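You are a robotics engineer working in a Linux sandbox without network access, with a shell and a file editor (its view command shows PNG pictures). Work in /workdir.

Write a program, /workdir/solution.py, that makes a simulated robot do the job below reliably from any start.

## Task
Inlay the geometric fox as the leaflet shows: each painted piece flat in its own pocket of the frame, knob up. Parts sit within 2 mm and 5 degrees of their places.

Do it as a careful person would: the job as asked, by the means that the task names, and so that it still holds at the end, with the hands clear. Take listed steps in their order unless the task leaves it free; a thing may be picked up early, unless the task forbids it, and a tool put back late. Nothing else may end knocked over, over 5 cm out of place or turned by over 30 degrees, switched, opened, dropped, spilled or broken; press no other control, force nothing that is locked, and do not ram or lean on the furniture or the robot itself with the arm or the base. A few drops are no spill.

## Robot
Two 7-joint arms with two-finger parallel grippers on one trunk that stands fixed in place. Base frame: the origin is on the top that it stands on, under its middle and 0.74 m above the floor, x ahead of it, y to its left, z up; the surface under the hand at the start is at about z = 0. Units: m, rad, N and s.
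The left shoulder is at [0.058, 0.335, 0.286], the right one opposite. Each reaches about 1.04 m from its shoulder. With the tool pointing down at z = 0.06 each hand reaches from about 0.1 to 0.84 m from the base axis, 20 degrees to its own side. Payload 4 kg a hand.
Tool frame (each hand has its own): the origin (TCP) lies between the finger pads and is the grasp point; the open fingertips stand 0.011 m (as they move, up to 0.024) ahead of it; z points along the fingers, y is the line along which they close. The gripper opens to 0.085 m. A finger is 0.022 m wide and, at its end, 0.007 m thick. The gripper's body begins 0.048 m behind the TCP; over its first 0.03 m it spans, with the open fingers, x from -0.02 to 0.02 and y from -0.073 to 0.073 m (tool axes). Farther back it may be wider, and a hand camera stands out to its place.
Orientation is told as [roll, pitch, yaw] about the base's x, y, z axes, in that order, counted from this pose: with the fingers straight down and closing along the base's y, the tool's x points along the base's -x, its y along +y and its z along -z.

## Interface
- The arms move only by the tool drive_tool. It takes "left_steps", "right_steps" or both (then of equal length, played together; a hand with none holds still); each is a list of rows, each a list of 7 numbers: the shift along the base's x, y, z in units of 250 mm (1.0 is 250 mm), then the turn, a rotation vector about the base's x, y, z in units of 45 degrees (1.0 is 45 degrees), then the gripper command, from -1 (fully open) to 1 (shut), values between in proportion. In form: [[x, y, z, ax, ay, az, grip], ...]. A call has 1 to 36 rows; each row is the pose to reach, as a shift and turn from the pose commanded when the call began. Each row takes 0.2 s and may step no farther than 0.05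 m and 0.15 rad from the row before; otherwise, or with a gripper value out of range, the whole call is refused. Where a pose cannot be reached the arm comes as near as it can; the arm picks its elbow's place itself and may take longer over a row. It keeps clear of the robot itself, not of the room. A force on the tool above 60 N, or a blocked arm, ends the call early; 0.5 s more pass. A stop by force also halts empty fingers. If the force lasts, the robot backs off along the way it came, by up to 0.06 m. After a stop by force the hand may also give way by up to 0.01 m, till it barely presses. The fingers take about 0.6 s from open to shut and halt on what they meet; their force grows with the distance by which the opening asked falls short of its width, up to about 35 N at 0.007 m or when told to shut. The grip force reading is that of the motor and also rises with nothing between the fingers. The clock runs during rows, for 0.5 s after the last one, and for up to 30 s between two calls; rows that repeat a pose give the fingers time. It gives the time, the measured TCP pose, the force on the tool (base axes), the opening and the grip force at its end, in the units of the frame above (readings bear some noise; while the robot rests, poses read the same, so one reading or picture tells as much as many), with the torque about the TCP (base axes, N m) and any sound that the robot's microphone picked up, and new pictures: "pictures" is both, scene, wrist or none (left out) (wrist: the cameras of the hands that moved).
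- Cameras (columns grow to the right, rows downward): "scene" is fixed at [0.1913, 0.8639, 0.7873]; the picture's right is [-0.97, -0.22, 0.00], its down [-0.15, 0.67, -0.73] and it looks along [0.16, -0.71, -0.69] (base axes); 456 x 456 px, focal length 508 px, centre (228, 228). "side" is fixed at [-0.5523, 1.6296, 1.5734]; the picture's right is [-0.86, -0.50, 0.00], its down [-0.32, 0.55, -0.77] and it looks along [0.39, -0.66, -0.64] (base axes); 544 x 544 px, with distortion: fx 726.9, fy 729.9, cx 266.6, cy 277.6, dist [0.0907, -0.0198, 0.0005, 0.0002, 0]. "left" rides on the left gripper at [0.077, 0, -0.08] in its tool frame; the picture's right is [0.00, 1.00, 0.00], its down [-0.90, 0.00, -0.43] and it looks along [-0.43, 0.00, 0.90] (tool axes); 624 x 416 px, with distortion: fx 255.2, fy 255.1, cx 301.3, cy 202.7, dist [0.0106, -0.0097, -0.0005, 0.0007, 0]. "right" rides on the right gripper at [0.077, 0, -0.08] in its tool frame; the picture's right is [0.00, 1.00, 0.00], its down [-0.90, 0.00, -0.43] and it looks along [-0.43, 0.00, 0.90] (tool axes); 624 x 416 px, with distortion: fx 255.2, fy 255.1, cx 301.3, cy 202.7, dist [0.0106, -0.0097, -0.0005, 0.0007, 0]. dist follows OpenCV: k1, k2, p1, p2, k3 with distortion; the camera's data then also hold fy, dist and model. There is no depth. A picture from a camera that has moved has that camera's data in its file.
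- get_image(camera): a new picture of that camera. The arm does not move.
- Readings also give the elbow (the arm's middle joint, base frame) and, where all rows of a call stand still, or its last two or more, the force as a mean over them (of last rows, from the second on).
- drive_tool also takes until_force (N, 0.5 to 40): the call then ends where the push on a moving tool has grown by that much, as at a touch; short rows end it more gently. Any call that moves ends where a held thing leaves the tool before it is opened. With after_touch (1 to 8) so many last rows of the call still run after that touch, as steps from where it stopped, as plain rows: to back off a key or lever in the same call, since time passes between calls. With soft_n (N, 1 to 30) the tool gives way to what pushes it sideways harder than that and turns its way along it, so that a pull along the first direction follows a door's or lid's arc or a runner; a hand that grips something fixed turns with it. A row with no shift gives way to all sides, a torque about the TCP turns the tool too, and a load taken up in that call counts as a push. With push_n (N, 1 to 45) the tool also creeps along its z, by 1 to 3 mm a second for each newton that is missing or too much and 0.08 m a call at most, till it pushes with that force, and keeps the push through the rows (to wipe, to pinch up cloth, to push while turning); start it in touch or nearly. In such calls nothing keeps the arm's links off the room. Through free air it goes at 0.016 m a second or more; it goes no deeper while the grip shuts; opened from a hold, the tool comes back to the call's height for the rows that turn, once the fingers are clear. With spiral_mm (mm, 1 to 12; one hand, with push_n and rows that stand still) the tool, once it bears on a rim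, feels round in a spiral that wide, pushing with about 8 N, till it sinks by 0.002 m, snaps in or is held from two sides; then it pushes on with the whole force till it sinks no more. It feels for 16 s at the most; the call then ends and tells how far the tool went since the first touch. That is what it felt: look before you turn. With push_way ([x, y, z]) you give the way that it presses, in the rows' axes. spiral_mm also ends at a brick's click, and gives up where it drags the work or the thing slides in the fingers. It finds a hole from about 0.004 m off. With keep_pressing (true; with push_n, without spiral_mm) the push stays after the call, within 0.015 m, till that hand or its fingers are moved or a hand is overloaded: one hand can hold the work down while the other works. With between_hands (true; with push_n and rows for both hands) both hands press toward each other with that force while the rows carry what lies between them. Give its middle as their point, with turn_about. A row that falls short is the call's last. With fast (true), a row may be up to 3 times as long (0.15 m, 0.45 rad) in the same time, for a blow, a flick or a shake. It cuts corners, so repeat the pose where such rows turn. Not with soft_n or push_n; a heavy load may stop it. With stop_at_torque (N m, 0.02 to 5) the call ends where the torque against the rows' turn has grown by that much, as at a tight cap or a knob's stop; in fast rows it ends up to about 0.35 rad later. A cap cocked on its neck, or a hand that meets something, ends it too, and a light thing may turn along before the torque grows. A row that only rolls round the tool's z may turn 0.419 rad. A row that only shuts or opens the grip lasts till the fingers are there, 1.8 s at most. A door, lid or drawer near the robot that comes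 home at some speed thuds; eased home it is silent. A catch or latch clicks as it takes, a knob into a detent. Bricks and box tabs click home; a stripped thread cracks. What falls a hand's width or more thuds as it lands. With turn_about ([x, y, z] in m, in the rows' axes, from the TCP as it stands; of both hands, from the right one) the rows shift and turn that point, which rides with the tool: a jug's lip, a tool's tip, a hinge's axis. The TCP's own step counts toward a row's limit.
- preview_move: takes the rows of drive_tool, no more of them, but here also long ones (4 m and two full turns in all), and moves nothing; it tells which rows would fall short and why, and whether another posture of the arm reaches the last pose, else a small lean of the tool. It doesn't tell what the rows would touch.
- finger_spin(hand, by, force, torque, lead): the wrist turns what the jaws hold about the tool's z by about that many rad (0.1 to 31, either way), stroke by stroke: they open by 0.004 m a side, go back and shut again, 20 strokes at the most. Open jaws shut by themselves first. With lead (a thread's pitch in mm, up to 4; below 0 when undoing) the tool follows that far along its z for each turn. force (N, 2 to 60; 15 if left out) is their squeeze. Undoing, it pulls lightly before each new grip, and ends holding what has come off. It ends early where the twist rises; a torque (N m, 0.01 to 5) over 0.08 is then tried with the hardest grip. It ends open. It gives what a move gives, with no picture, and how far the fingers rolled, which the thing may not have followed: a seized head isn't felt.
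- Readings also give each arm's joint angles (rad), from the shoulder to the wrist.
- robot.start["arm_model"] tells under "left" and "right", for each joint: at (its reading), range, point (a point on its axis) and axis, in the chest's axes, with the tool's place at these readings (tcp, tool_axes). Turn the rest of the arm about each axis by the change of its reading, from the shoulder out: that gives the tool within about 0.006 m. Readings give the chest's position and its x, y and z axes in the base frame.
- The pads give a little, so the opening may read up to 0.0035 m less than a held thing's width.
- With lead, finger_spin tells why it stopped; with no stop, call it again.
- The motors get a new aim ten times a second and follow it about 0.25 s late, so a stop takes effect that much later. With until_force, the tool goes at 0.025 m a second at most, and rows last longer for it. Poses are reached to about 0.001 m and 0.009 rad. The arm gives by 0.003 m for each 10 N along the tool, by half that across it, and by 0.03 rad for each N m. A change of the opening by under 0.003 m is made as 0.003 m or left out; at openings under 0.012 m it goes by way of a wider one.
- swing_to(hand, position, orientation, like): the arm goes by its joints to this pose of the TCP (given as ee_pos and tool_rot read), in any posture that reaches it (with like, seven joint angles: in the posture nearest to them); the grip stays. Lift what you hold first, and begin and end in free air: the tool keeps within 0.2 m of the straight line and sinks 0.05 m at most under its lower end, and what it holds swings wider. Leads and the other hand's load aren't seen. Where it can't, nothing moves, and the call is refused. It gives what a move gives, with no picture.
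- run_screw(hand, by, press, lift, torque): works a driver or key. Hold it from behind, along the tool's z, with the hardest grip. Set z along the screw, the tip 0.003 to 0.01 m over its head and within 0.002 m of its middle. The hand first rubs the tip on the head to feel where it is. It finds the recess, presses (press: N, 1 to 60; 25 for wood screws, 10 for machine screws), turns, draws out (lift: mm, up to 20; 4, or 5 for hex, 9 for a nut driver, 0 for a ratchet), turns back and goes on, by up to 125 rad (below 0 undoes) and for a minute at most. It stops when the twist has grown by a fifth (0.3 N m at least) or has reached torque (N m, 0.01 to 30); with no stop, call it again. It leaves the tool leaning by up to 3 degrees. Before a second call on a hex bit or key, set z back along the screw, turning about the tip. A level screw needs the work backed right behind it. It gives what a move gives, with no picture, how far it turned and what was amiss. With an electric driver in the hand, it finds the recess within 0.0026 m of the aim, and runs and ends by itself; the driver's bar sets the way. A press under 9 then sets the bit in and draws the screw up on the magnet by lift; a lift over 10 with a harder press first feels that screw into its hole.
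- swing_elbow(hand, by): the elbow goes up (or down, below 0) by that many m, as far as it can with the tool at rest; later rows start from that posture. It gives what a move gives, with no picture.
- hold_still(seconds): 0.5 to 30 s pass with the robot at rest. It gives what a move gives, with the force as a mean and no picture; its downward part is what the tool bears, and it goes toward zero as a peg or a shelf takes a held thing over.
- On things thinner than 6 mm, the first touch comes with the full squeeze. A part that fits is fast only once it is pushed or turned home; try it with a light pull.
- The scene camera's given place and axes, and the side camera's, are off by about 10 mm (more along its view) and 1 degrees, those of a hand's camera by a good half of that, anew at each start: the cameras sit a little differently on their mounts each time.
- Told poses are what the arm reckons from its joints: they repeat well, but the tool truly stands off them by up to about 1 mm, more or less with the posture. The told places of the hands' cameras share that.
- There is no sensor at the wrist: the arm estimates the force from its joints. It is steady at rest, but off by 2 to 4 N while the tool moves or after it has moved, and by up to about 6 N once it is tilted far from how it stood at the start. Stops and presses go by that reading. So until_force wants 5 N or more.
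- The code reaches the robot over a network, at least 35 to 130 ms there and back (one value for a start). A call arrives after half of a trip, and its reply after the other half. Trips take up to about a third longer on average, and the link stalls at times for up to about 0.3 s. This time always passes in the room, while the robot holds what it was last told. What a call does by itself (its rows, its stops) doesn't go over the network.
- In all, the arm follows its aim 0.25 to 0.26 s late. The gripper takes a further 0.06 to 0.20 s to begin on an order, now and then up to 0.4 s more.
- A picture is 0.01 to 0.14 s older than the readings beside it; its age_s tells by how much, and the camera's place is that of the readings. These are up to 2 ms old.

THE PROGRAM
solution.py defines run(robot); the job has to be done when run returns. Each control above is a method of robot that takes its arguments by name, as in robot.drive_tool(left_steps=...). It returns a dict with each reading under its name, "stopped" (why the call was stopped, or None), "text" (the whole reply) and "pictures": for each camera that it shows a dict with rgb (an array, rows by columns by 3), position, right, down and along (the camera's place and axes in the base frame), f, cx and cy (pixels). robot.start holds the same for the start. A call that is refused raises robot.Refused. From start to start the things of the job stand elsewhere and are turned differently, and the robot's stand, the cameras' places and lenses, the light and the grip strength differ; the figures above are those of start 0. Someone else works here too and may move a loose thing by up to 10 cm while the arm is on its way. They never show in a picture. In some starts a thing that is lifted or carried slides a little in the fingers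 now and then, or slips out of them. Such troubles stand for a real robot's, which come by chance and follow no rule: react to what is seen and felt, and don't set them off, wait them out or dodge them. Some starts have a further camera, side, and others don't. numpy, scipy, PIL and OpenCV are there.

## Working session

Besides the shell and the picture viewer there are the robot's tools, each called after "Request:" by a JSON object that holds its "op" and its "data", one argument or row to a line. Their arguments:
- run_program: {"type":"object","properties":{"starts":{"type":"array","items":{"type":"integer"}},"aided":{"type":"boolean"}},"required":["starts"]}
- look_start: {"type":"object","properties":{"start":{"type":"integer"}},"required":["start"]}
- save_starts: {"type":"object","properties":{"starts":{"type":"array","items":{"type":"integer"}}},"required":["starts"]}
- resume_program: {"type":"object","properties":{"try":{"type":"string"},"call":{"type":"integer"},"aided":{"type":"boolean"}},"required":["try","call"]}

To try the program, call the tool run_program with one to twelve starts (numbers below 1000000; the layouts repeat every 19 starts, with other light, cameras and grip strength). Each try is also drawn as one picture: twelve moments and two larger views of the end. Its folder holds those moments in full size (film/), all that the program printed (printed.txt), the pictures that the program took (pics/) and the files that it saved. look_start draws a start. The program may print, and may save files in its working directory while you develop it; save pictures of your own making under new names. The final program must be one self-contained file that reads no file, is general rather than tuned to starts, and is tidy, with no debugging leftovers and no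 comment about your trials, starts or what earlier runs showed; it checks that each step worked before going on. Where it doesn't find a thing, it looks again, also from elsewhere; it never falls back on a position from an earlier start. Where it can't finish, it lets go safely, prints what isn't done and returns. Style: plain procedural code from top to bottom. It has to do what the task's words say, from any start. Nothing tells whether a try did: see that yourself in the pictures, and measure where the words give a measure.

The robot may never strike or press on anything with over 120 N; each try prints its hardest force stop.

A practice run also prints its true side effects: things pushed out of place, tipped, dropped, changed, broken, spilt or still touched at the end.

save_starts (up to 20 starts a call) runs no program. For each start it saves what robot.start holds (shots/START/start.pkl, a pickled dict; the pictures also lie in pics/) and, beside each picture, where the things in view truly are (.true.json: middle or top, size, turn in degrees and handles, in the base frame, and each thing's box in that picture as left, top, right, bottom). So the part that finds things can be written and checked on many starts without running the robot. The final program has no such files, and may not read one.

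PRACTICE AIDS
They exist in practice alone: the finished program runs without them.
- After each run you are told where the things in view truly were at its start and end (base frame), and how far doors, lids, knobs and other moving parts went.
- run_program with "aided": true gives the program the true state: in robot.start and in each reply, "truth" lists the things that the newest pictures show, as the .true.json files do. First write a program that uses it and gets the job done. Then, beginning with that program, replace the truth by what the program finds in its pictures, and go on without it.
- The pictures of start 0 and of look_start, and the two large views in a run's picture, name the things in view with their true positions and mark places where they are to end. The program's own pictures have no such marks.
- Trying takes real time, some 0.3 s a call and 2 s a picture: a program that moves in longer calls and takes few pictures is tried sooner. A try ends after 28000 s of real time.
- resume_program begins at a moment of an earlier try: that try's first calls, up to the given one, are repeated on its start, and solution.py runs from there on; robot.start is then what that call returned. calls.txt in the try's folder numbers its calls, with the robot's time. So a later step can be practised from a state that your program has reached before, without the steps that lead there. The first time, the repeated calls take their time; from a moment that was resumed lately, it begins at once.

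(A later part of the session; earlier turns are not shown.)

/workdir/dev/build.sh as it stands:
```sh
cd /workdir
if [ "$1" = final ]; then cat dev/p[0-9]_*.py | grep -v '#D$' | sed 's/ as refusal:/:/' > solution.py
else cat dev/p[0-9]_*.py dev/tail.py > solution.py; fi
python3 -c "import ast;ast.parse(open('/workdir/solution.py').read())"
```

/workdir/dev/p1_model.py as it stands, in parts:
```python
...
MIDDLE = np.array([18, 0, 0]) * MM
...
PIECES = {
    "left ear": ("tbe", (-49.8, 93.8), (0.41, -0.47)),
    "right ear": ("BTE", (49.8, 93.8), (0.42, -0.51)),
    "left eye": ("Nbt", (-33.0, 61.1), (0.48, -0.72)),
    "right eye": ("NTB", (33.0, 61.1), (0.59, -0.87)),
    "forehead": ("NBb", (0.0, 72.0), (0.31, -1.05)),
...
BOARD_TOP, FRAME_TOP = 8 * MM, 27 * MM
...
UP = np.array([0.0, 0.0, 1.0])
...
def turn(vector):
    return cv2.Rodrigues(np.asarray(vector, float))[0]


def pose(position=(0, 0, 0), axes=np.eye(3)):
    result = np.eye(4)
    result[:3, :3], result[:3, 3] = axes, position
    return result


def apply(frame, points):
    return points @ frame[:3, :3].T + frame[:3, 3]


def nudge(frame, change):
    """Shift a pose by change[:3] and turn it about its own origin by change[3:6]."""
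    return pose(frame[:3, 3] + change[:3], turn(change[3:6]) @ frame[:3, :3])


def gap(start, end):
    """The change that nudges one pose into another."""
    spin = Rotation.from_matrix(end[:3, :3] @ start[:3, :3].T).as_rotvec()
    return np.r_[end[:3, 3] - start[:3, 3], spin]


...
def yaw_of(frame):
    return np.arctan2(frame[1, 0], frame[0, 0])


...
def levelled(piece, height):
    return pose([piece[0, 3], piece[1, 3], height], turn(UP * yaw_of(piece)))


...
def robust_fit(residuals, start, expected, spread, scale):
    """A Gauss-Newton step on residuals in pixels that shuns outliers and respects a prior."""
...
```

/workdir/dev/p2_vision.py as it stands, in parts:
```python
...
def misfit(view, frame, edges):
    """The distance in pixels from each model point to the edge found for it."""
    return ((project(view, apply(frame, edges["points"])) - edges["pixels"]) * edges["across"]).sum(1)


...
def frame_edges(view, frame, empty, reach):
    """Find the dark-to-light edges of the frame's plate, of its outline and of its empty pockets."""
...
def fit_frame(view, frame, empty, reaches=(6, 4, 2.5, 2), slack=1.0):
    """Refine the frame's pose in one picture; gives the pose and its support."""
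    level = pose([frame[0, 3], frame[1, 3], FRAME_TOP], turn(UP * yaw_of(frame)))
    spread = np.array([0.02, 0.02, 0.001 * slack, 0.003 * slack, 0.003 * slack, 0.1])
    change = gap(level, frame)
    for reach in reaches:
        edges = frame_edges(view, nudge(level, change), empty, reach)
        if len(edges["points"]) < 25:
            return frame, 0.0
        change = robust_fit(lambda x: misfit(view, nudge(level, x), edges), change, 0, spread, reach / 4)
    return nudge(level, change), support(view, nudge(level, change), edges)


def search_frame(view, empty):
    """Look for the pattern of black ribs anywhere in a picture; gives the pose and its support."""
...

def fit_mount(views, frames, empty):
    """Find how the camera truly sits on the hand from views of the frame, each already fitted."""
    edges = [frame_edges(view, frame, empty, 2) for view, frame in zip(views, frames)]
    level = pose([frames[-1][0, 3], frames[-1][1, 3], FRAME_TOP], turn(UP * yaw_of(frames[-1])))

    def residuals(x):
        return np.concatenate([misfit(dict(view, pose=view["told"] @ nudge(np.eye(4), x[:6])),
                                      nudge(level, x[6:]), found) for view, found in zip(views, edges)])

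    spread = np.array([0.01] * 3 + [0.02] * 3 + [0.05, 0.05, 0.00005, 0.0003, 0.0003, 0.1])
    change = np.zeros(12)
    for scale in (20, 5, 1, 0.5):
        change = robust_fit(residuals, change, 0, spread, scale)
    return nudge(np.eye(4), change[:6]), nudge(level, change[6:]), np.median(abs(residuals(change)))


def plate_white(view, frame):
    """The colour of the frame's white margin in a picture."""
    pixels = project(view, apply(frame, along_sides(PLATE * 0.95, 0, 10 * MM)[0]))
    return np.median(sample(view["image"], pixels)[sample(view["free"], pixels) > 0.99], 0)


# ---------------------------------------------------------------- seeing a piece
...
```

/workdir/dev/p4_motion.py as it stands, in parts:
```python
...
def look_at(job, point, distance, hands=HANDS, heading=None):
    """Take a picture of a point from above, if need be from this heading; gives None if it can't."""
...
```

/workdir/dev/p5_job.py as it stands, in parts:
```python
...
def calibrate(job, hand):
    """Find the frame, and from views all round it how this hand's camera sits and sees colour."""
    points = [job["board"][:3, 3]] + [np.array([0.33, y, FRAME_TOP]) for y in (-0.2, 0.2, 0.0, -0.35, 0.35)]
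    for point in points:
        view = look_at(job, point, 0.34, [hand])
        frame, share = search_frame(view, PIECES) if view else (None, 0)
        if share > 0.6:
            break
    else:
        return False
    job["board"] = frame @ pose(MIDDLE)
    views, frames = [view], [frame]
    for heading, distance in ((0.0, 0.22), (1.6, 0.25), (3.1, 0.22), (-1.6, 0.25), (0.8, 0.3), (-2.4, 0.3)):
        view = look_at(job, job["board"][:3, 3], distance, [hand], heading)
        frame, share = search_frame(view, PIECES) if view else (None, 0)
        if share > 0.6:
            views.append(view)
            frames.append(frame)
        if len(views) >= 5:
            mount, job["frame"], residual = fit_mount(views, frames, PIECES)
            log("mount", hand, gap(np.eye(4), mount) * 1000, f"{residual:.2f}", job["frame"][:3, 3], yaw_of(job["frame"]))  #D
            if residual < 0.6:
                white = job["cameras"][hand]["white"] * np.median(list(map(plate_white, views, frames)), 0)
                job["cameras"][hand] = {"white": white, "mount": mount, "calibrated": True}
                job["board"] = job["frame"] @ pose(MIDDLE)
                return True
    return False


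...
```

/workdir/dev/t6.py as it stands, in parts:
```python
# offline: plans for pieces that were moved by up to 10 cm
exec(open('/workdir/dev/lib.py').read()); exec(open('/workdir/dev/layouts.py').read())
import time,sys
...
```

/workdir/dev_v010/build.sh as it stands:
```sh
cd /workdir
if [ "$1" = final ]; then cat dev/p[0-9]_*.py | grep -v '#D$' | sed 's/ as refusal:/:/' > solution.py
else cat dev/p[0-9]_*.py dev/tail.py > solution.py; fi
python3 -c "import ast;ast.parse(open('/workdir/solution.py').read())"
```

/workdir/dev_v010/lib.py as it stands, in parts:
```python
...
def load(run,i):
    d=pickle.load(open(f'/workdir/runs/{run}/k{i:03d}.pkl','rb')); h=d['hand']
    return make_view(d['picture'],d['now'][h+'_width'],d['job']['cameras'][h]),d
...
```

```bash
cd /workdir && sed -n '/== right leg 0/,/== tail tip 0/p' runs/012_start18/log.txt | cut -c1-200; echo ----;  sed -n '/== right eye 0/,/== forehead 0/p' runs/012_start2/log.txt | cut -c1-200; echo ----; sed -n '/== left eye 0/,/== right eye 0/p' runs/012_start20/log.txt | cut -c1-200; echo ---; grep -B10 -A10 'row 5' runs/012_start22/log.txt | cut -c1-200; cat dev/lib.py
```

```text
== right leg 0 643.1 0.98
 plan right lean 0.00 [ 1.28  1.1   0.    0.88 -0.    1.16 -0.6 ]
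  [pic 103 right t=652]
  examine [('right leg', (0.95), True)] [248.93 307.3   16.  ] yaw -93.3 tilt 0.0
  [pic 104 right t=654]
  examine [('right leg', (0.49), True)] [248.91 307.31  16.  ] yaw -93.3 tilt 0.0
  [pic 105 right t=661]
== right leg 1 661.0 0.95
 plan right lean 0.00 [ 1.22  1.    0.    1.1  -0.    1.04 -0.35]
  [pic 106 right t=665]
  examine [('right leg', (0.96), True)] [274.47 258.34  16.  ] yaw -94.1 tilt 0.0
  [pic 107 right t=667]
  examine [('right leg', (0.85), False)] [274.21 258.33  14.32] yaw -94.1 tilt 0.6
  width 12.0 [-2.4, -1.1, -0.9]
  [pic 108 right t=671]
  grasped 0.93 [-0.08  0.32  0.67 -2.76  0.73 -2.57] [-0.1  -0.14 -0.43  5.84 -3.91  1.38]
  [pic 109 right t=676]
  held 0.93 [ 0.21 -0.08 -0.15 -6.9   1.74 -6.15]
  frame 0.85 [ 0.53 -0.98  0.18 -1.27  1.38 -1.83]
  off seat [-0.   -1.15 35.11  1.75 -0.81  7.03]
  [pic 110 right t=678]
  held 0.94 [ 0.19 -0.11 -0.12 -5.69  1.14 -3.36]
  frame 0.81 [-0.04 -0.18  0.02  1.17 -0.66 -0.31]
  off seat [ 0.5   0.19 10.    0.07 -1.13 -4.19]
  down -0.5 [0.4, -2.2, -1.3]
  [pic 111 right t=687]
  frame 0.93 [-0.08  0.09 -0.    0.68 -1.11  1.31]
  [pic 112 right t=689]
  frame 0.93 [-0.31  0.97 -0.01  0.06  0.14  0.76]
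  seated right leg [0.97 0.96] 1.0 [-0.58 -0.19 -0.29 14.18  4.27  4.26]
== tail tip 0 689.3 0.96
----
== right eye 0 270.6 0.98
 plan right lean 0.00 [-0.32  0.69  0.    1.84  0.    0.61  0.96]
  [pic 45 right t=275]
  examine [('right eye', (0.95), True)] [ 486.89 -470.24   16.  ] yaw -95.4 tilt 0.0
  [pic 46 right t=277]
  examine [('right eye', (0.48), True)] [ 486.88 -470.25   16.01] yaw -95.5 tilt 0.0
  [pic 47 right t=283]
== right eye 1 283.1 0.96
 plan right lean 0.00 [-0.19  0.66  0.    1.92  0.    0.56  0.81]
  [pic 48 right t=287]
  examine [('right eye', (0.95), True)] [ 479.06 -407.41   16.  ] yaw -96.6 tilt 0.0
  [pic 49 right t=288]
  examine [('right eye', (0.76), False)] [ 479.68 -407.73   17.11] yaw -96.6 tilt 0.7
  width 12.2 [-0.9, -1.2, -0.3]
  [pic 50 right t=294]
  grasped 0.86 [0.03 0.44 0.36 1.62 3.85 4.59] [ 0.13  0.34  0.88  1.89  1.88 -1.6 ]
  [pic 51 right t=299]
  held 0.79 [ 0.07 -0.02 -0.18 -3.06 -0.3   2.54]
  frame 0.86 [ 0.74  0.12  0.62  3.07  2.15 -0.3 ]
  off seat [ 0.29 -0.75 33.82  3.43  4.83 -8.03]
  [pic 52 right t=301]
  held 0.88 [-0.06  0.09  0.33  2.69 -1.41  1.05]
  frame 0.83 [ 0.02 -0.15  0.13  0.02  0.47 -0.68]
  off seat [ 0.32 -0.79 10.11  0.45 -0.86  2.95]
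  [pic 53 right t=303]
  held 0.89 [0.01 0.07 0.15 1.41 1.07 1.34]
  frame 0.83 [ 0.08  0.03 -0.25  0.64 -0.59 -0.35]
  off seat [-0.05  0.33 10.3   2.84 -0.64  3.15]
  down -0.6 [-1.4, -0.7, 0.8]
  [pic 54 right t=312]
  frame 0.95 [-0.87  0.78 -0.89 -2.45 -4.21 -0.18]
  [pic 55 right t=314]
  frame 0.94 [ 0.25 -0.61  0.65 -1.18  1.69  1.39]
  seated right eye [0.95 0.99] 0.7 [-0.26 -0.7  -0.1   2.24  1.05 -0.7 ]
== forehead 0 314.1 0.93
----
== left eye 0 236.7 0.99
 plan right lean 0.00 [ 0.94  0.93  0.    1.26 -0.    0.95 -1.51]
  [pic 39 right t=248]
  examine [('left eye', (0.87), True)] [411.81 150.16  16.  ] yaw -81.9 tilt 0.0
  [pic 40 right t=250]
  examine [('left eye', (0.44), True)] [411.84 150.17  15.99] yaw -81.8 tilt 0.0
  [pic 41 right t=256]
== left eye 1 256.1 0.95
 plan right lean 0.00 [ 1.02  0.8   0.    1.62 -0.    0.73 -1.57]
  [pic 42 right t=260]
  examine [('left eye', (0.88), True)] [327.72 107.1   16.  ] yaw -79.6 tilt 0.0
  [pic 43 right t=262]
  examine [('left eye', (0.82), True)] [327.81 106.98  15.97] yaw -79.6 tilt 0.0
  width 11.9 [-0.5, 0.2, 0.9]
  [pic 44 right t=268]
  grasped 0.68 [ 0.57  0.79  0.75 -1.68 -3.03 -0.26] [ 0.48  0.64  0.78 -1.75 -3.08 -1.54]
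  [pic 45 right t=272]
  held 0.71 [ 0.03 -0.08 -0.13  1.24 -0.5  -3.12]
  frame 0.89 [-0.56 -0.4  -0.5   2.72 -6.48  0.13]
  off seat [ 0.35  1.43 34.47 -4.45  0.24  6.65]
  [pic 46 right t=274]
  held 0.87 [ 0.07 -0.16  0.2  -1.33 -0.47  0.18]
  frame 0.84 [-0.11 -0.17 -0.21  0.04 -0.59  0.7 ]
  off seat [-0.19 -0.08  9.43 -6.49 -1.29 -5.83]
  down -0.1 [1.0, 1.5, 1.4]
  [pic 47 right t=288]
  frame 0.96 [ 0.79  0.56  0.36 -1.35  5.94 -1.03]
  [pic 48 right t=290]
  frame 0.96 [ 0.09 -0.28  0.48 -1.57  0.88  0.09]
  seated left eye [0.92 0.98] 1.0 [-0.77 -0.11 -0.17 -3.59 -0.87  7.09]
== right eye 0 290.1 0.99
---
  [pic 108 right t=621]
  grasped 0.96 [ 0.58 -0.26 -0.15  1.91 -0.16  0.66] [ 0.74 -0.16  0.03 -2.27  0.18 -3.33]
  [pic 109 right t=628]
  held 0.98 [ -1.58   0.07   1.85 -22.4   -1.56  24.4 ]
  frame 0.96 [0.76 0.61 0.71 0.02 1.26 0.48]
  off seat [  0.95  -1.6   32.4   -5.39   6.34 -31.07]
  [pic 110 right t=631]
  held 0.93 [ -0.78   0.47   1.06 -22.04   6.54  23.27]
  frame 0.95 [-0.05  0.01 -0.23  0.28 -0.19 -0.06]
  off seat [ 0.78 -0.21 10.85 -2.97 -6.54  2.18]
drive ended stopped in row 5 (right hand): the held thing left the tool; the commanded pose is now the measured one [-1.26 -2.05 -7.07  3.79 -0.08  4.82] [2.4, 1.5, -1.5]
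  down 7.1 [2.4, 1.5, -1.5]
  [pic 111 right t=641]
  frame 0.97 [-0.39 -0.92 -0.1   0.2  -0.54 -0.37]
  [pic 112 right t=643]
  frame 0.95 [-0.33  0.12 -0.7  -0.39 -0.32  0.1 ]
  seated left leg [0.97 0.96] 0.8 [ 0.34 -0.66 -0.33  9.69 -0.89 -0.43]
== right leg 0 642.9 0.98
 plan right lean 0.00 [ 1.22  1.07  0.    0.94 -0.    1.13  0.04]
  [pic 113 right t=649]
  examine [('right leg', (0.97), True)] [282.22 284.44  16.  ] yaw -107.9 tilt 0.0
import glob,pickle,json
exec(''.join(open(f).read() for f in sorted(glob.glob('/workdir/dev/p[0-9]_*.py'))))
np.set_printoptions(precision=3,suppress=True,linewidth=170)
def raw_cam(): return dict(white=np.full(3,200.),mount=np.eye(4),calibrated=False)
def true_pose(t):
    n=t['name'][:-6]; P=shape_of(n); c=(P.min(0)+P.max(0))/2; R=turn(UP*np.radians(t['yaw']))
    return n,pose(np.array(t['centre'])-R@np.r_[c,0.004],R)
def draw(view,items,S=2,mask=True):
    im=np.uint8(np.clip(view['image']*230,0,255)); 
    im=cv2.resize(im,None,fx=S,fy=S,interpolation=cv2.INTER_CUBIC)
    if mask: cv2.drawContours(im,cv2.findContours(cv2.resize(np.uint8(view['free']),None,fx=S,fy=S),cv2.RETR_LIST,cv2.CHAIN_APPROX_NONE)[0],-1,(255,0,255),1)
    px=lambda P: np.int32(((project(view,P)+.5)*S-.5)*16)
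    for n,T,txt in items:
        if n=='frame':
            for k in PIECES: cv2.polylines(im,[px(apply(T,at_height(polygon(PIECES[k][0],POCKET_INSET),0)))],True,(0,255,0),1,cv2.LINE_AA,4)
            continue
        cv2.polylines(im,[px(apply(T,at_height(shape_of(n),0))),px(apply(T,KNOB_RIM))],True,(0,255,255),1,cv2.LINE_AA,4)
        if txt: cv2.putText(im,txt,tuple((px(T[:3,3])//16+[10,-25]).tolist()),0,.45,(255,255,0),1,cv2.LINE_AA)
    return im
def save(ims,cols,path='/workdir/v/a.png'):
    h,w=ims[0].shape[:2]; M=np.zeros((h*-(-len(ims)//cols),w*cols,3),np.uint8)
    for j,i in enumerate(ims): M[j//cols*h:j//cols*h+i.shape[0],j%cols*w:j%cols*w+i.shape[1]]=i
    cv2.imwrite(path,M[...,::-1])
log=lambda *a: print(*a)
def load(run,i):
    d=pickle.load(open(f'/workdir/runs/{run}/k{i:03d}.pkl','rb')); h=d['hand']
    return make_view(d['picture'],d['now'][h+'_width'],d['job']['cameras'][h]),d
def show(run,ids,cols=2,S=1.3,mask=True,crop=None):
    ims=[]
    for i in ids:
        v,d=load(run,i); J=d['job']
        im=draw(v,[(g['name'],g['pose'],f"{g['name']} {g['score']:.2f}") for g in J['loose'] if apply(inv(v['pose']),g['pose'][:3,3])[2]>.05] if mask else [],S,mask)
        if crop: im=im[int(crop[1]*S):int(crop[3]*S),int(crop[0]*S):int(crop[2]*S)].copy()
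        cv2.putText(im,str(i),(5,20),0,.7,(255,0,0),2); ims.append(im)
    save(ims,cols)
```

```bash
cd /workdir && cp -r dev dev_v012 && python3 - <<'E'
import re
p='dev/p2_vision.py'; s=open(p).read()
old=s[s.index('def fit_mount'):s.index('def plate_white')]
new='''def fit_mount(views, frames, empty):
    """Find how the camera truly sits on the hand from views of the frame, each already fitted.

    The unknowns are the mount, the frame's pose, and the small error of the arm's pose in each view.
    """
    edges = [frame_edges(view, frame, empty, 2) for view, frame in zip(views, frames)]
    level = levelled(frames[-1], FRAME_TOP)

    def residuals(x):
        mount, frame = nudge(np.eye(4), x[:6]), nudge(level, x[6:12])
        return np.concatenate([misfit(dict(view, pose=nudge(view["told"], error) @ mount), frame, found)
                               for view, error, found in zip(views, x[12:].reshape(-1, 6), edges)])

    spread = np.r_[[0.006] * 3, [0.008] * 3, 0.05, 0.05, 0.00005, 0.0003, 0.0003, 0.1,
                   ([0.0004] * 3 + [0.001] * 3) * len(views)]
    change = np.zeros(len(spread))
    for scale in (20, 5, 1, 0.5):
        change = robust_fit(residuals, change, 0, spread, scale)
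    return nudge(np.eye(4), change[:6]), nudge(level, change[6:12]), np.median(abs(residuals(change)))


'''
open(p,'w').write(s.replace(old,new))
E
cat > dev/t7.py <<'E'
import sys,time
exec(open('/workdir/dev/lib.py').read())
src=open('/workdir/dev_v012/p2_vision.py').read()
exec(src[src.index('def fit_mount'):src.index('def plate_white')].replace('def fit_mount','def old_mount'))
for st in (11,19,20,18,2,7,33):
    run=f'012_start{st}'
    by={'left':[], 'right':[]}; truth=None
    for i in range(1,13):
        v,d=load(run,i)
        if d['job']['cameras'][d['hand']]['calibrated']: continue
        for t in d['truth'] or []:
            if 'frame' in t['name']: truth=t
        f,s=search_frame(v,PIECES)
        if s>.6: by[d['hand']].append((v,f))
    print(st,truth['name'],truth['centre'],truth['yaw'])
    for h in by:
        V,F=zip(*by[h])
        for fn in (old_mount,fit_mount):
            t0=time.time(); m,f,r=fn(V,F,PIECES)
            print('  ',h,fn.__name__,len(V),(gap(np.eye(4),m)*1000).round(1),f'{r:.2f}',(apply(f,MIDDLE)[:2]-truth['centre'][:2])*1000,f"{(yaw_of(f)-np.radians(truth['yaw']))*1000:.1f}",f'{time.time()-t0:.1f}s')
E
python3 dev/t7.py
```

```text
11 fox frame [0.353, 0.0, 0.018] -90.0
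   left old_mount 5 [  1.7   3.1  -0.8  -1.2   3.7 -43.9] 0.19 [0.762 0.436] 47.3 0.1s
   left fit_mount 5 [ 2.   3.6 -0.7  0.7 -6.2 -2. ] 0.15 [0.924 0.364] 4.3 0.1s
   right old_mount 5 [-5.9 -1.9 10.1  3.4  2.7  3.4] 0.15 [-0.308  1.616] 1.9 0.1s
   right fit_mount 5 [-6.5 -1.7 10.1  4.   4.6  3.5] 0.13 [-0.262  1.584] 2.2 0.1s
19 fox frame [0.356, 0.086, 0.018] -90.0
   left old_mount 5 [  7.4  -2.8  -5.9  -1.3 -17.6  14.7] 0.22 [-0.697 -0.53 ] -7.4 0.1s
   left fit_mount 5 [  6.6  -2.7  -5.8  -0.3 -11.8  -2.5] 0.21 [-0.595 -0.539] 10.7 0.1s
   right old_mount 5 [ 2.1 -4.4 -6.3  4.6  6.7  3.3] 0.23 [-0.802  0.339] 5.0 0.1s
   right fit_mount 5 [ 2.2 -4.3 -6.3  5.   6.4  2.6] 0.22 [-0.758  0.31 ] 5.6 0.1s
20 fox frame [0.353, -0.1, 0.018] -90.0
   left old_mount 5 [ -3.5  -0.5   2.1  -1.8  -5.3 -12.4] 0.12 [ 0.257 -0.828] 17.7 0.1s
   left fit_mount 5 [-3.6 -0.6  2.1 -1.9 -6.9 -1.5] 0.10 [ 0.263 -0.84 ] 6.7 0.1s
   right old_mount 5 [-3.   0.   3.5  1.4 -3.6 -4.4] 0.18 [1.206 0.533] -0.1 0.1s
   right fit_mount 5 [-4.   0.2  3.6  1.9 -0.6 -0.5] 0.15 [1.219 0.541] -3.3 0.1s
18 fox frame [0.353, 0.0, 0.018] -90.0
   left old_mount 5 [ 2.8  3.8 -5.7  0.8  3.5 -6.2] 0.16 [-1.235  0.183] 7.7 0.1s
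   left fit_mount 5 [ 3.   3.6 -5.7 -0.1  1.5  0.2] 0.16 [-1.162  0.212] 0.9 0.1s
   right old_mount 5 [ 3.3  3.3 -4.3 -7.1 -5.4 10.6] 0.25 [-0.571 -0.875] -6.3 0.1s
   right fit_mount 5 [ 3.1  3.5 -4.2 -6.2 -3.2  3.3] 0.23 [-0.469 -0.782] 1.2 0.1s
2 fox frame [0.353, -0.1, 0.018] -90.0
   left old_mount 5 [  2.1   0.1  -3.1 -11.2   3.2  13.4] 0.13 [-1.36  -0.235] -6.6 0.1s
   left fit_mount 5 [  1.7   0.3  -3.1 -10.5   6.7   1.7] 0.09 [-1.345 -0.23 ] 5.6 0.1s
   right old_mount 5 [-1.7  2.1 11.9 -8.4 -8.7 -4. ] 0.25 [ 0.199 -0.082] 1.1 0.1s
   right fit_mount 5 [-2.4  3.1 12.  -4.7 -6.4 -2.8] 0.21 [ 0.271 -0.112] 0.5 0.1s
7 fox frame [0.353, 0.1, 0.018] -90.0
   left old_mount 5 [ -4.5   3.1   6.1 -16.2   1.   -1.4] 0.12 [-0.799 -0.816] 9.1 0.1s
   left fit_mount 5 [ -4.7   3.6   6.2 -14.2   1.6   0.7] 0.08 [-0.772 -0.855] 7.2 0.1s
   right old_mount 5 [-4.   5.3 -7.1 -1.7  9.5  6.7] 0.09 [ 0.334 -0.196] 1.1 0.1s
   right fit_mount 5 [-4.   5.3 -7.1 -1.7  9.9  5.5] 0.08 [ 0.34  -0.188] 2.4 0.1s
33 fox frame [0.303, 0.05, 0.018] -90.0
   left old_mount 5 [ 1.1 -5.5 -0.1  1.  -2.4  0.2] 0.22 [-0.623 -1.35 ] 8.0 0.1s
   left fit_mount 5 [ 1.4 -5.6 -0.1  0.8 -3.1 -1. ] 0.21 [-0.568 -1.295] 9.1 0.1s
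   right old_mount 5 [ 4.   0.9  5.3 -2.9 -2.7 16.8] 0.24 [-0.099 -0.671] -9.2 0.1s
   right fit_mount 5 [ 3.6  0.6  5.3 -3.9  1.5  4.1] 0.23 [-0.135 -0.608] 4.1 0.1s
```

```bash
cd /workdir && python3 - <<'E'
p='dev/p5_job.py'; s=open(p).read()
old='''    for heading, distance in ((0.0, 0.22), (1.6, 0.25), (3.1, 0.22), (-1.6, 0.25), (0.8, 0.3), (-2.4, 0.3)):
        view = look_at(job, job["board"][:3, 3], distance, [hand], heading)
'''
new='''    for heading, aside, distance in ((0.0, 0.07, 0.22), (1.6, -0.06, 0.25), (3.1, 0.07, 0.22),
                                     (-1.6, -0.06, 0.25), (0.8, 0.0, 0.3), (-2.4, 0.0, 0.3)):
        view = look_at(job, job["board"][:3, 3] + [0, aside, 0], distance, [hand], heading)
'''
assert old in s
open(p,'w').write(s.replace(old,new))
p='dev/p2_vision.py'; s=open(p).read()
old='''    level = pose([frame[0, 3], frame[1, 3], FRAME_TOP], turn(UP * yaw_of(frame)))
'''
assert old in s
open(p,'w').write(s.replace(old,'    level = levelled(frame, FRAME_TOP)\n'))
E
sh dev/build.sh
```

```text
(no output)
```

Request:
{"op": "run_program", "data": {
  "starts": [11,19,24,27,29,31,32,34],
  "aided": true
}}

```text
start 11: the program ran to its end; ended at 775 s after 395 calls; force stops 0; side effects: none; picture: runs/013_start11/film.png
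truly, at the start (base frame, m): fox frame middle [0.353, 0.0, 0.018], turned -90.0 degrees; left ear piece middle [0.318, -0.396, 0.02], turned -142.0 degrees; right ear piece middle [0.192, 0.239, 0.02], turned 3.0 degrees; forehead piece middle [0.534, 0.337, 0.017], turned 98.0 degrees; left eye piece middle [0.463, 0.252, 0.02], turned 81.0 degrees; right eye piece middle [0.482, -0.374, 0.02], turned -42.0 degrees; left cheek piece middle [0.434, -0.25, 0.02], turned -95.0 degrees; right cheek piece middle [0.325, 0.397, 0.02], turned 148.0 degrees; chest piece middle [0.211, -0.398, 0.02], turned 179.0 degrees; left shoulder piece middle [0.426, 0.408, 0.018], turned 81.0 degrees; right shoulder piece middle [0.43, -0.148, 0.02], turned -118.0 degrees; left leg piece middle [0.07, -0.198, 0.012], turned 39.0 degrees; right leg piece middle [0.265, 0.198, 0.02], turned -169.0 degrees; tail piece middle [0.326, -0.285, 0.02], turned -39.0 degrees; tail tip piece middle [0.38, 0.156, 0.02], turned -84.0 degrees; inlay drawing board middle [0.353, 0.0, 0.004], turned -90.0 degrees
truly, at the end (base frame, m): fox frame middle [0.353, 0.0, 0.018], turned -90.0 degrees; left ear piece middle [0.449, 0.063, 0.034], turned -90.0 degrees; right ear piece middle [0.449, -0.027, 0.034], turned -90.0 degrees; forehead piece middle [0.408, 0.019, 0.034], turned -90.0 degrees; left eye piece middle [0.404, 0.052, 0.034], turned -90.0 degrees; right eye piece middle [0.404, -0.015, 0.034], turned -90.0 degrees; left cheek piece middle [0.388, 0.061, 0.034], turned -90.0 degrees; right cheek piece middle [0.388, -0.024, 0.034], turned -90.0 degrees; chest piece middle [0.318, 0.018, 0.034], turned -90.0 degrees; left shoulder piece middle [0.336, 0.049, 0.034], turned -91.0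 degrees; right shoulder piece middle [0.336, -0.013, 0.034], turned -90.0 degrees; left leg piece middle [0.273, 0.049, 0.034], turned -90.0 degrees; right leg piece middle [0.273, -0.013, 0.034], turned -90.0 degrees; tail piece middle [0.266, -0.059, 0.034], turned -90.0 degrees; tail tip piece middle [0.33, -0.07, 0.034], turned -90.0 degrees; folded shirt middle [0.103, -0.745, 0.031], turned -89.0 degrees
The fox is inlaid.

start 19: the program ran to its end; ended at 784 s after 371 calls; force stops 0; side effects: none; picture: runs/013_start19/film.png
truly, at the start (base frame, m): fox frame middle [0.356, 0.086, 0.018], turned -90.0 degrees; left ear piece middle [0.375, -0.297, 0.02], turned -35.0 degrees; right ear piece middle [0.203, 0.259, 0.02], turned 78.0 degrees; forehead piece middle [0.464, 0.367, 0.02], turned -125.0 degrees; left eye piece middle [0.401, 0.335, 0.02], turned -81.0 degrees; right eye piece middle [0.468, -0.254, 0.02], turned -136.0 degrees; left cheek piece middle [0.261, -0.27, 0.02], turned -18.0 degrees; right cheek piece middle [0.374, 0.485, 0.019], turned 87.0 degrees; chest piece middle [0.102, -0.241, 0.012], turned 88.0 degrees; left shoulder piece middle [0.497, 0.455, 0.02], turned -46.0 degrees; right shoulder piece middle [0.434, -0.068, 0.02], turned 95.0 degrees; left leg piece middle [0.12, -0.079, 0.012], turned 0.0 degrees; right leg piece middle [0.263, 0.421, 0.02], turned -92.0 degrees; tail piece middle [0.287, -0.103, 0.02], turned 51.0 degrees; tail tip piece middle [0.419, 0.247, 0.02], turned 155.0 degrees; inlay drawing board middle [0.356, 0.086, 0.004], turned -90.0 degrees
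truly, at the end (base frame, m): fox frame middle [0.356, 0.086, 0.018], turned -90.0 degrees; left ear piece middle [0.451, 0.15, 0.034], turned -90.0 degrees; right ear piece middle [0.453, 0.059, 0.034], turned -90.0 degrees; forehead piece middle [0.41, 0.105, 0.034], turned -89.0 degrees; left eye piece middle [0.406, 0.137, 0.034], turned -89.0 degrees; right eye piece middle [0.407, 0.071, 0.034], turned -90.0 degrees; left cheek piece middle [0.39, 0.147, 0.034], turned -89.0 degrees; right cheek piece middle [0.39, 0.062, 0.034], turned -90.0 degrees; chest piece middle [0.321, 0.103, 0.034], turned -89.0 degrees; left shoulder piece middle [0.338, 0.136, 0.034], turned -90.0 degrees; right shoulder piece middle [0.339, 0.072, 0.034], turned -89.0 degrees; left leg piece middle [0.276, 0.134, 0.034], turned -90.0 degrees; right leg piece middle [0.276, 0.072, 0.034], turned -90.0 degrees; tail piece middle [0.269, 0.027, 0.034], turned -89.0 degrees; tail tip piece middle [0.333, 0.016, 0.034], turned -89.0 degrees; folded shirt middle [0.103, -0.645, 0.031], turned -89.0 degrees
The fox is inlaid.

start 24: the program ran to its end; ended at 751 s after 360 calls; force stops 0; side effects: none; picture: runs/013_start24/film.png
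truly, at the start (base frame, m): fox frame middle [0.352, -0.012, 0.018], turned -90.0 degrees; left ear piece middle [0.307, -0.39, 0.02], turned 115.0 degrees; right ear piece middle [0.246, 0.145, 0.02], turned -72.0 degrees; forehead piece middle [0.465, 0.267, 0.02], turned -126.0 degrees; left eye piece middle [0.401, 0.236, 0.02], turned -82.0 degrees; right eye piece middle [0.46, -0.354, 0.02], turned -137.0 degrees; left cheek piece middle [0.431, -0.263, 0.02], turned -95.0 degrees; right cheek piece middle [0.309, 0.36, 0.02], turned -27.0 degrees; chest piece middle [0.131, -0.17, 0.012], turned -100.0 degrees; left shoulder piece middle [0.446, 0.339, 0.02], turned -31.0 degrees; right shoulder piece middle [0.428, -0.161, 0.02], turned -118.0 degrees; left leg piece middle [0.293, -0.219, 0.02], turned -84.0 degrees; right leg piece middle [0.247, 0.266, 0.02], turned 66.0 degrees; tail piece middle [0.323, -0.297, 0.02], turned -39.0 degrees; tail tip piece middle [0.415, 0.159, 0.02], turned -93.0 degrees; inlay drawing board middle [0.352, -0.012, 0.004], turned -90.0 degrees
truly, at the end (base frame, m): fox frame middle [0.352, -0.012, 0.018], turned -90.0 degrees; left ear piece middle [0.45, 0.05, 0.034], turned -90.0 degrees; right ear piece middle [0.448, -0.04, 0.034], turned -91.0 degrees; forehead piece middle [0.408, 0.005, 0.034], turned -90.0 degrees; left eye piece middle [0.404, 0.039, 0.034], turned -90.0 degrees; right eye piece middle [0.403, -0.028, 0.034], turned -90.0 degrees; left cheek piece middle [0.388, 0.048, 0.034], turned -90.0 degrees; right cheek piece middle [0.387, -0.037, 0.034], turned -91.0 degrees; chest piece middle [0.317, 0.005, 0.034], turned -90.0 degrees; left shoulder piece middle [0.335, 0.037, 0.034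], turned -90.0 degrees; right shoulder piece middle [0.335, -0.026, 0.034], turned -91.0 degrees; left leg piece middle [0.273, 0.037, 0.034], turned -91.0 degrees; right leg piece middle [0.272, -0.025, 0.034], turned -90.0 degrees; tail piece middle [0.265, -0.071, 0.034], turned -90.0 degrees; tail tip piece middle [0.329, -0.083, 0.034], turned -91.0 degrees; folded shirt middle [0.103, -0.745, 0.031], turned -89.0 degrees
The fox is inlaid.

start 27: the program ran to its end; ended at 762 s after 379 calls; force stops 0; side effects: none; picture: runs/013_start27/film.png
truly, at the start (base frame, m): fox frame middle [0.3, -0.037, 0.018], turned -89.0 degrees; left ear piece middle [0.33, -0.396, 0.02], turned -100.0 degrees; right ear piece middle [0.242, 0.204, 0.02], turned -4.0 degrees; forehead piece middle [0.408, 0.243, 0.02], turned -125.0 degrees; left eye piece middle [0.345, 0.211, 0.02], turned -81.0 degrees; right eye piece middle [0.414, -0.377, 0.02], turned -136.0 degrees; left cheek piece middle [0.384, -0.286, 0.02], turned -94.0 degrees; right cheek piece middle [0.281, 0.318, 0.02], turned -58.0 degrees; chest piece middle [0.184, -0.412, 0.02], turned -173.0 degrees; left shoulder piece middle [0.388, 0.316, 0.02], turned -30.0 degrees; right shoulder piece middle [0.376, -0.2, 0.02], turned 113.0 degrees; left leg piece middle [0.181, -0.236, 0.02], turned -38.0 degrees; right leg piece middle [0.118, 0.183, 0.017], turned -20.0 degrees; tail piece middle [0.214, -0.516, 0.012], turned -92.0 degrees; tail tip piece middle [0.381, 0.121, 0.02], turned -35.0 degrees; leaflet middle [0.583, -0.05, 0.133], turned -90.0 degrees
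truly, at the end (base frame, m): fox frame middle [0.3, -0.037, 0.018], turned -89.0 degrees; left ear piece middle [0.396, 0.027, 0.034], turned -89.0 degrees; right ear piece middle [0.397, -0.064, 0.034], turned -89.0 degrees; forehead piece middle [0.356, -0.019, 0.034], turned -89.0 degrees; left eye piece middle [0.351, 0.014, 0.034], turned -89.0 degrees; right eye piece middle [0.352, -0.051, 0.034], turned -89.0 degrees; left cheek piece middle [0.335, 0.023, 0.034], turned -89.0 degrees; right cheek piece middle [0.336, -0.061, 0.034], turned -89.0 degrees; chest piece middle [0.265, -0.02, 0.034], turned -90.0 degrees; left shoulder piece middle [0.283, 0.011, 0.034], turned -89.0 degrees; right shoulder piece middle [0.284, -0.051, 0.034], turned -89.0 degrees; left leg piece middle [0.22, 0.01, 0.034], turned -89.0 degrees; right leg piece middle [0.221, -0.051, 0.034], turned -90.0 degrees; tail piece middle [0.214, -0.097, 0.034], turned -90.0 degrees; tail tip piece middle [0.279, -0.107, 0.034], turned -89.0 degrees; folded shirt middle [0.053, -0.795, 0.031], turned -89.0 degrees
The fox is inlaid.

start 29: the program ran to its end; ended at 783 s after 369 calls; force stops 0; side effects: none; picture: runs/013_start29/film.png
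truly, at the start (base frame, m): fox frame middle [0.303, 0.05, 0.018], turned -90.0 degrees; left ear piece middle [0.091, -0.075, 0.012], turned 10.0 degrees; right ear piece middle [0.118, 0.213, 0.015], turned -27.0 degrees; forehead piece middle [0.414, 0.33, 0.02], turned -125.0 degrees; left eye piece middle [0.351, 0.299, 0.02], turned -82.0 degrees; right eye piece middle [0.398, -0.326, 0.02], turned -47.0 degrees; left cheek piece middle [0.08, -0.192, 0.012], turned -82.0 degrees; right cheek piece middle [0.257, 0.422, 0.02], turned -27.0 degrees; chest piece middle [-0.013, -0.229, 0.012], turned 24.0 degrees; left shoulder piece middle [0.456, 0.442, 0.02], turned -95.0 degrees; right shoulder piece middle [0.385, -0.122, 0.02], turned 90.0 degrees; left leg piece middle [0.177, -0.237, 0.02], turned 5.0 degrees; right leg piece middle [0.235, 0.33, 0.02], turned -108.0 degrees; tail piece middle [0.188, -0.382, 0.012], turned -52.0 degrees; tail tip piece middle [0.36, 0.211, 0.02], turned 123.0 degrees; inlay drawing board middle [0.303, 0.05, 0.004], turned -90.0 degrees
truly, at the end (base frame, m): fox frame middle [0.303, 0.05, 0.018], turned -90.0 degrees; left ear piece middle [0.399, 0.114, 0.034], turned -91.0 degrees; right ear piece middle [0.399, 0.023, 0.034], turned -90.0 degrees; forehead piece middle [0.358, 0.069, 0.034], turned -90.0 degrees; left eye piece middle [0.354, 0.101, 0.034], turned -89.0 degrees; right eye piece middle [0.354, 0.035, 0.034], turned -90.0 degrees; left cheek piece middle [0.337, 0.11, 0.034], turned -90.0 degrees; right cheek piece middle [0.338, 0.025, 0.034], turned -90.0 degrees; chest piece middle [0.268, 0.068, 0.034], turned -90.0 degrees; left shoulder piece middle [0.286, 0.099, 0.034], turned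 -91.0 degrees; right shoulder piece middle [0.285, 0.037, 0.034], turned -90.0 degrees; left leg piece middle [0.223, 0.099, 0.034], turned -90.0 degrees; right leg piece middle [0.223, 0.037, 0.034], turned -90.0 degrees; tail piece middle [0.216, -0.009, 0.034], turned -90.0 degrees; tail tip piece middle [0.28, -0.019, 0.034], turned -90.0 degrees; folded shirt middle [0.053, -0.695, 0.031], turned -89.0 degrees
The fox is inlaid.

start 31: the program ran to its end; ended at 826 s after 406 calls; force stops 0; side effects: none; picture: runs/013_start31/film.png
truly, at the start (base frame, m): fox frame middle [0.303, 0.05, 0.018], turned -90.0 degrees; left ear piece middle [-0.049, -0.225, 0.012], turned -144.0 degrees; right ear piece middle [0.254, 0.197, 0.02], turned -102.0 degrees; forehead piece middle [0.414, 0.33, 0.02], turned -125.0 degrees; left eye piece middle [0.351, 0.299, 0.02], turned -82.0 degrees; right eye piece middle [0.396, -0.336, 0.02], turned -57.0 degrees; left cheek piece middle [0.384, -0.2, 0.02], turned -95.0 degrees; right cheek piece middle [0.304, 0.435, 0.02], turned 11.0 degrees; chest piece middle [0.179, -0.36, 0.017], turned 127.0 degrees; left shoulder piece middle [0.402, 0.438, 0.02], turned 76.0 degrees; right shoulder piece middle [0.38, -0.098, 0.02], turned -118.0 degrees; left leg piece middle [0.135, -0.14, 0.019], turned -124.0 degrees; right leg piece middle [0.219, 0.294, 0.02], turned 131.0 degrees; tail piece middle [0.26, -0.165, 0.02], turned -90.0 degrees; tail tip piece middle [0.343, 0.222, 0.02], turned -110.0 degrees; leaflet middle [0.583, 0.05, 0.133], turned -90.0 degrees
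truly, at the end (base frame, m): fox frame middle [0.303, 0.05, 0.018], turned -90.0 degrees; left ear piece middle [0.399, 0.114, 0.034], turned -90.0 degrees; right ear piece middle [0.4, 0.023, 0.034], turned -90.0 degrees; forehead piece middle [0.358, 0.069, 0.034], turned -90.0 degrees; left eye piece middle [0.354, 0.101, 0.034], turned -90.0 degrees; right eye piece middle [0.355, 0.035, 0.034], turned -90.0 degrees; left cheek piece middle [0.338, 0.111, 0.034], turned -90.0 degrees; right cheek piece middle [0.338, 0.026, 0.034], turned -90.0 degrees; chest piece middle [0.268, 0.068, 0.034], turned -90.0 degrees; left shoulder piece middle [0.286, 0.099, 0.034], turned -90.0 degrees; right shoulder piece middle [0.285, 0.036, 0.034], turned -90.0 degrees; left leg piece middle [0.223, 0.098, 0.034], turned -90.0 degrees; right leg piece middle [0.223, 0.038, 0.034], turned -90.0 degrees; tail piece middle [0.216, -0.008, 0.034], turned -90.0 degrees; tail tip piece middle [0.28, -0.019, 0.034], turned -90.0 degrees; folded shirt middle [0.053, -0.695, 0.031], turned -89.0 degrees
The fox is inlaid.

start 32: the program ran to its end; ended at 762 s after 375 calls; force stops 0; side effects: none; picture: runs/013_start32/film.png
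truly, at the start (base frame, m): fox frame middle [0.353, 0.0, 0.018], turned -90.0 degrees; left ear piece middle [0.202, -0.16, 0.02], turned 25.0 degrees; right ear piece middle [0.294, 0.186, 0.02], turned -51.0 degrees; forehead piece middle [0.467, 0.266, 0.02], turned 96.0 degrees; left eye piece middle [0.377, 0.272, 0.02], turned -171.0 degrees; right eye piece middle [0.462, -0.341, 0.02], turned -136.0 degrees; left cheek piece middle [0.184, -0.326, 0.018], turned -166.0 degrees; right cheek piece middle [0.307, 0.372, 0.02], turned -27.0 degrees; chest piece middle [0.416, -0.443, 0.012], turned 109.0 degrees; left shoulder piece middle [0.427, 0.366, 0.02], turned 112.0 degrees; right shoulder piece middle [0.43, -0.148, 0.02], turned -118.0 degrees; left leg piece middle [0.298, -0.158, 0.02], turned 99.0 degrees; right leg piece middle [0.208, 0.304, 0.02], turned 158.0 degrees; tail piece middle [0.325, -0.285, 0.02], turned -39.0 degrees; tail tip piece middle [0.489, 0.209, 0.02], turned -91.0 degrees; inlay drawing board middle [0.353, 0.0, 0.004], turned -90.0 degrees
truly, at the end (base frame, m): fox frame middle [0.353, 0.0, 0.018], turned -90.0 degrees; left ear piece middle [0.449, 0.062, 0.034], turned -90.0 degrees; right ear piece middle [0.449, -0.028, 0.034], turned -90.0 degrees; forehead piece middle [0.408, 0.018, 0.034], turned -90.0 degrees; left eye piece middle [0.405, 0.051, 0.034], turned -90.0 degrees; right eye piece middle [0.404, -0.015, 0.034], turned -90.0 degrees; left cheek piece middle [0.388, 0.06, 0.034], turned -90.0 degrees; right cheek piece middle [0.388, -0.025, 0.034], turned -90.0 degrees; chest piece middle [0.318, 0.018, 0.034], turned -90.0 degrees; left shoulder piece middle [0.336, 0.049, 0.034], turned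 -90.0 degrees; right shoulder piece middle [0.336, -0.013, 0.034], turned -90.0 degrees; left leg piece middle [0.273, 0.048, 0.034], turned -90.0 degrees; right leg piece middle [0.273, -0.013, 0.034], turned -90.0 degrees; tail piece middle [0.266, -0.059, 0.034], turned -90.0 degrees; tail tip piece middle [0.33, -0.07, 0.034], turned -90.0 degrees; folded shirt middle [0.103, -0.745, 0.031], turned -89.0 degrees
The fox is inlaid.

start 34: the program ran to its end; ended at 754 s after 367 calls; force stops 0; side effects: none; picture: runs/013_start34/film.png
truly, at the start (base frame, m): fox frame middle [0.303, -0.05, 0.018], turned -90.0 degrees; left ear piece middle [0.296, -0.435, 0.02], turned 78.0 degrees; right ear piece middle [0.174, 0.125, 0.02], turned -72.0 degrees; forehead piece middle [0.414, 0.23, 0.02], turned -125.0 degrees; left eye piece middle [0.351, 0.199, 0.02], turned -82.0 degrees; right eye piece middle [0.415, -0.44, 0.02], turned -111.0 degrees; left cheek piece middle [0.384, -0.3, 0.02], turned -95.0 degrees; right cheek piece middle [0.257, 0.322, 0.02], turned -27.0 degrees; chest piece middle [-0.004, -0.252, 0.012], turned -92.0 degrees; left shoulder piece middle [0.471, 0.351, 0.018], turned 174.0 degrees; right shoulder piece middle [0.38, -0.198, 0.02], turned -118.0 degrees; left leg piece middle [0.055, -0.159, 0.012], turned 51.0 degrees; right leg piece middle [0.235, 0.23, 0.02], turned -108.0 degrees; tail piece middle [0.171, -0.392, 0.02], turned 89.0 degrees; tail tip piece middle [0.437, 0.114, 0.02], turned -154.0 degrees; leaflet middle [0.582, -0.065, 0.133], turned -91.0 degrees
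truly, at the end (base frame, m): fox frame middle [0.303, -0.05, 0.018], turned -90.0 degrees; left ear piece middle [0.4, 0.013, 0.034], turned -90.0 degrees; right ear piece middle [0.4, -0.077, 0.034], turned -90.0 degrees; forehead piece middle [0.358, -0.031, 0.034], turned -90.0 degrees; left eye piece middle [0.354, 0.001, 0.034], turned -90.0 degrees; right eye piece middle [0.354, -0.065, 0.034], turned -90.0 degrees; left cheek piece middle [0.338, 0.01, 0.034], turned -90.0 degrees; right cheek piece middle [0.338, -0.074, 0.034], turned -90.0 degrees; chest piece middle [0.268, -0.032, 0.034], turned -91.0 degrees; left shoulder piece middle [0.286, 0.0, 0.034], turned -90.0 degrees; right shoulder piece middle [0.286, -0.063, 0.034], turned -90.0 degrees; left leg piece middle [0.223, -0.002, 0.034], turned -90.0 degrees; right leg piece middle [0.223, -0.062, 0.034], turned -90.0 degrees; tail piece middle [0.216, -0.108, 0.034], turned -90.0 degrees; tail tip piece middle [0.28, -0.12, 0.034], turned -89.0 degrees; folded shirt middle [0.053, -0.795, 0.031], turned -89.0 degrees
The fox is inlaid.
```

```bash
cd /workdir; grep -E '^mount' runs/013_*/log.txt | cut -c1-150; grep -E '!!|on frame|ended|refused|== .* [1-9] [0-9]' runs/013_*/log.txt | sed 's/; the commanded pose[^[]*/ /' | cut -c1-220; echo; grep -h examine runs/013_*/log.txt | sed 's/.*, (\(0\.[0-9]*\)).*/\1/' | sort -n | uniq -c | head -30
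```

```text
runs/013_start11/log.txt:mount right [-6.61 -1.64 10.23  3.55  6.09  1.54] 0.13 [0.35 0.02 0.03] -1.566393933437944
runs/013_start11/log.txt:mount left [ 1.93  3.93 -0.65  0.84 -6.5   0.6 ] 0.15 [0.35 0.02 0.03] -1.5693609152626915
runs/013_start19/log.txt:mount right [ 2.04 -4.08 -6.11  4.98  7.56  0.11] 0.24 [0.35 0.1  0.03] -1.562385966896733
runs/013_start19/log.txt:mount left [  6.41  -2.62  -5.85  -0.21 -11.67  -0.34] 0.22 [0.36 0.1  0.03] -1.5632801273754453
runs/013_start24/log.txt:mount right [-1.85  0.73 18.16 -0.15 -4.44  4.04] 0.08 [0.35 0.01 0.03] -1.5790109409243067
runs/013_start24/log.txt:mount left [-3.79 -0.9  12.89 -1.96  1.05 -6.41] 0.09 [0.35 0.01 0.03] -1.577808266154169
runs/013_start27/log.txt:mount right [ 4.75  5.72  9.9  -0.67 -3.77 -2.7 ] 0.08 [ 0.3  -0.02  0.03] -1.558850988585945
runs/013_start27/log.txt:mount left [ 3.71 -0.48  1.78 -4.62  2.63 -0.29] 0.21 [ 0.3  -0.02  0.03] -1.5604650106271372
runs/013_start29/log.txt:mount right [ 4.98  1.75 11.45 -0.36 -4.96  1.97] 0.17 [0.3  0.07 0.03] -1.565511381472511
runs/013_start29/log.txt:mount left [ 1.47  4.38  0.15  0.86 -1.76 -0.12] 0.23 [0.3  0.07 0.03] -1.568058314628841
runs/013_start31/log.txt:mount right [  2.53  -7.33   2.97 -13.91   3.43  -1.34] 0.24 [0.3  0.07 0.03] -1.5711608998760405
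runs/013_start31/log.txt:mount left [ 0.6   1.19 -1.74 -1.31  3.5   1.85] 0.15 [0.3  0.07 0.03] -1.5705811078860181
runs/013_start32/log.txt:mount right [-3.92 -6.29  1.32  2.89  3.    0.22] 0.12 [0.35 0.02 0.03] -1.5737222136969993
runs/013_start32/log.txt:mount left [-0.88  0.83  0.12 11.65  7.41 -3.29] 0.18 [0.35 0.02 0.03] -1.5700449793081763
runs/013_start34/log.txt:mount right [-0.21 -2.18 -7.81 -2.69 -3.97  3.22] 0.24 [ 0.3  -0.03  0.03] -1.5698828904688642
runs/013_start34/log.txt:mount left [-5.66 -2.24  0.64 -2.62  1.16 -7.99] 0.18 [ 0.3  -0.03  0.03] -1.5735662866959386
runs/013_start11/log.txt:== left eye 1 243.8 0.95
runs/013_start11/log.txt:== forehead 1 339.1 0.83
runs/013_start27/log.txt:== left ear 1 162.8 0.99
runs/013_start27/log.txt:swing refused right [ 0.09 -0.71  0.27] it found no way there; nothing moved
runs/013_start29/log.txt:swing refused left [ 0.03 -0.22  0.14] it found no way there; nothing moved
runs/013_start31/log.txt:!! no plan 16
runs/013_start31/log.txt:== left ear 1 166.4 0.99
runs/013_start31/log.txt:drive ended stopped in row 4 (right hand): the held thing left the tool [-0.2   0.   -0.35 -2.24  1.72  0.01] [0.6, 1.0, -1.3]
runs/013_start31/log.txt:== left cheek 1 408.3 0.98
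runs/013_start31/log.txt:drive ended stopped in row 9 (right hand): the force on the tool changed by as much as was asked [-0.05 -0.18 -3.11 -2.08 -2.33  6.85] [0.7, 1.5, 0.6]
runs/013_start31/log.txt:drive ended stopped in row 6 (left hand): the held thing left the tool [  -73.57  -209.79     0.14    -0.77    -2.21 -1902.66] [1.0, 1.6, 0.6]
runs/013_start31/log.txt:== left shoulder 1 513.2 0.97
runs/013_start31/log.txt:swing refused left [ 0.18 -0.32  0.14] it found no way there; nothing moved
runs/013_start32/log.txt:swing refused right [ 0.09 -0.71  0.27] it found no way there; nothing moved
runs/013_start32/log.txt:== right shoulder 1 518.3 0.93
runs/013_start34/log.txt:drive ended stopped in row 8 (left hand): the force on the tool changed by as much as was asked [-0.84  0.52 -5.41 -0.4  -1.54  2.99] [0.3, -0.5, 1.3]
runs/013_start34/log.txt:!! no plan 16
runs/013_start34/log.txt:== tail 1 696.3 0.96

      1 0.47
      1 0.49
      1 0.5
      1 0.77
      3 0.78
      1 0.79
      3 0.81
      3 0.82
      3 0.83
      2 0.84
     10 0.85
     10 0.86
      7 0.87
     12 0.88
     19 0.89
     18 0.9
     20 0.91
     14 0.92
     16 0.93
     29 0.94
     15 0.95
     20 0.96
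     17 0.97
      9 0.98
      1 0.99
```

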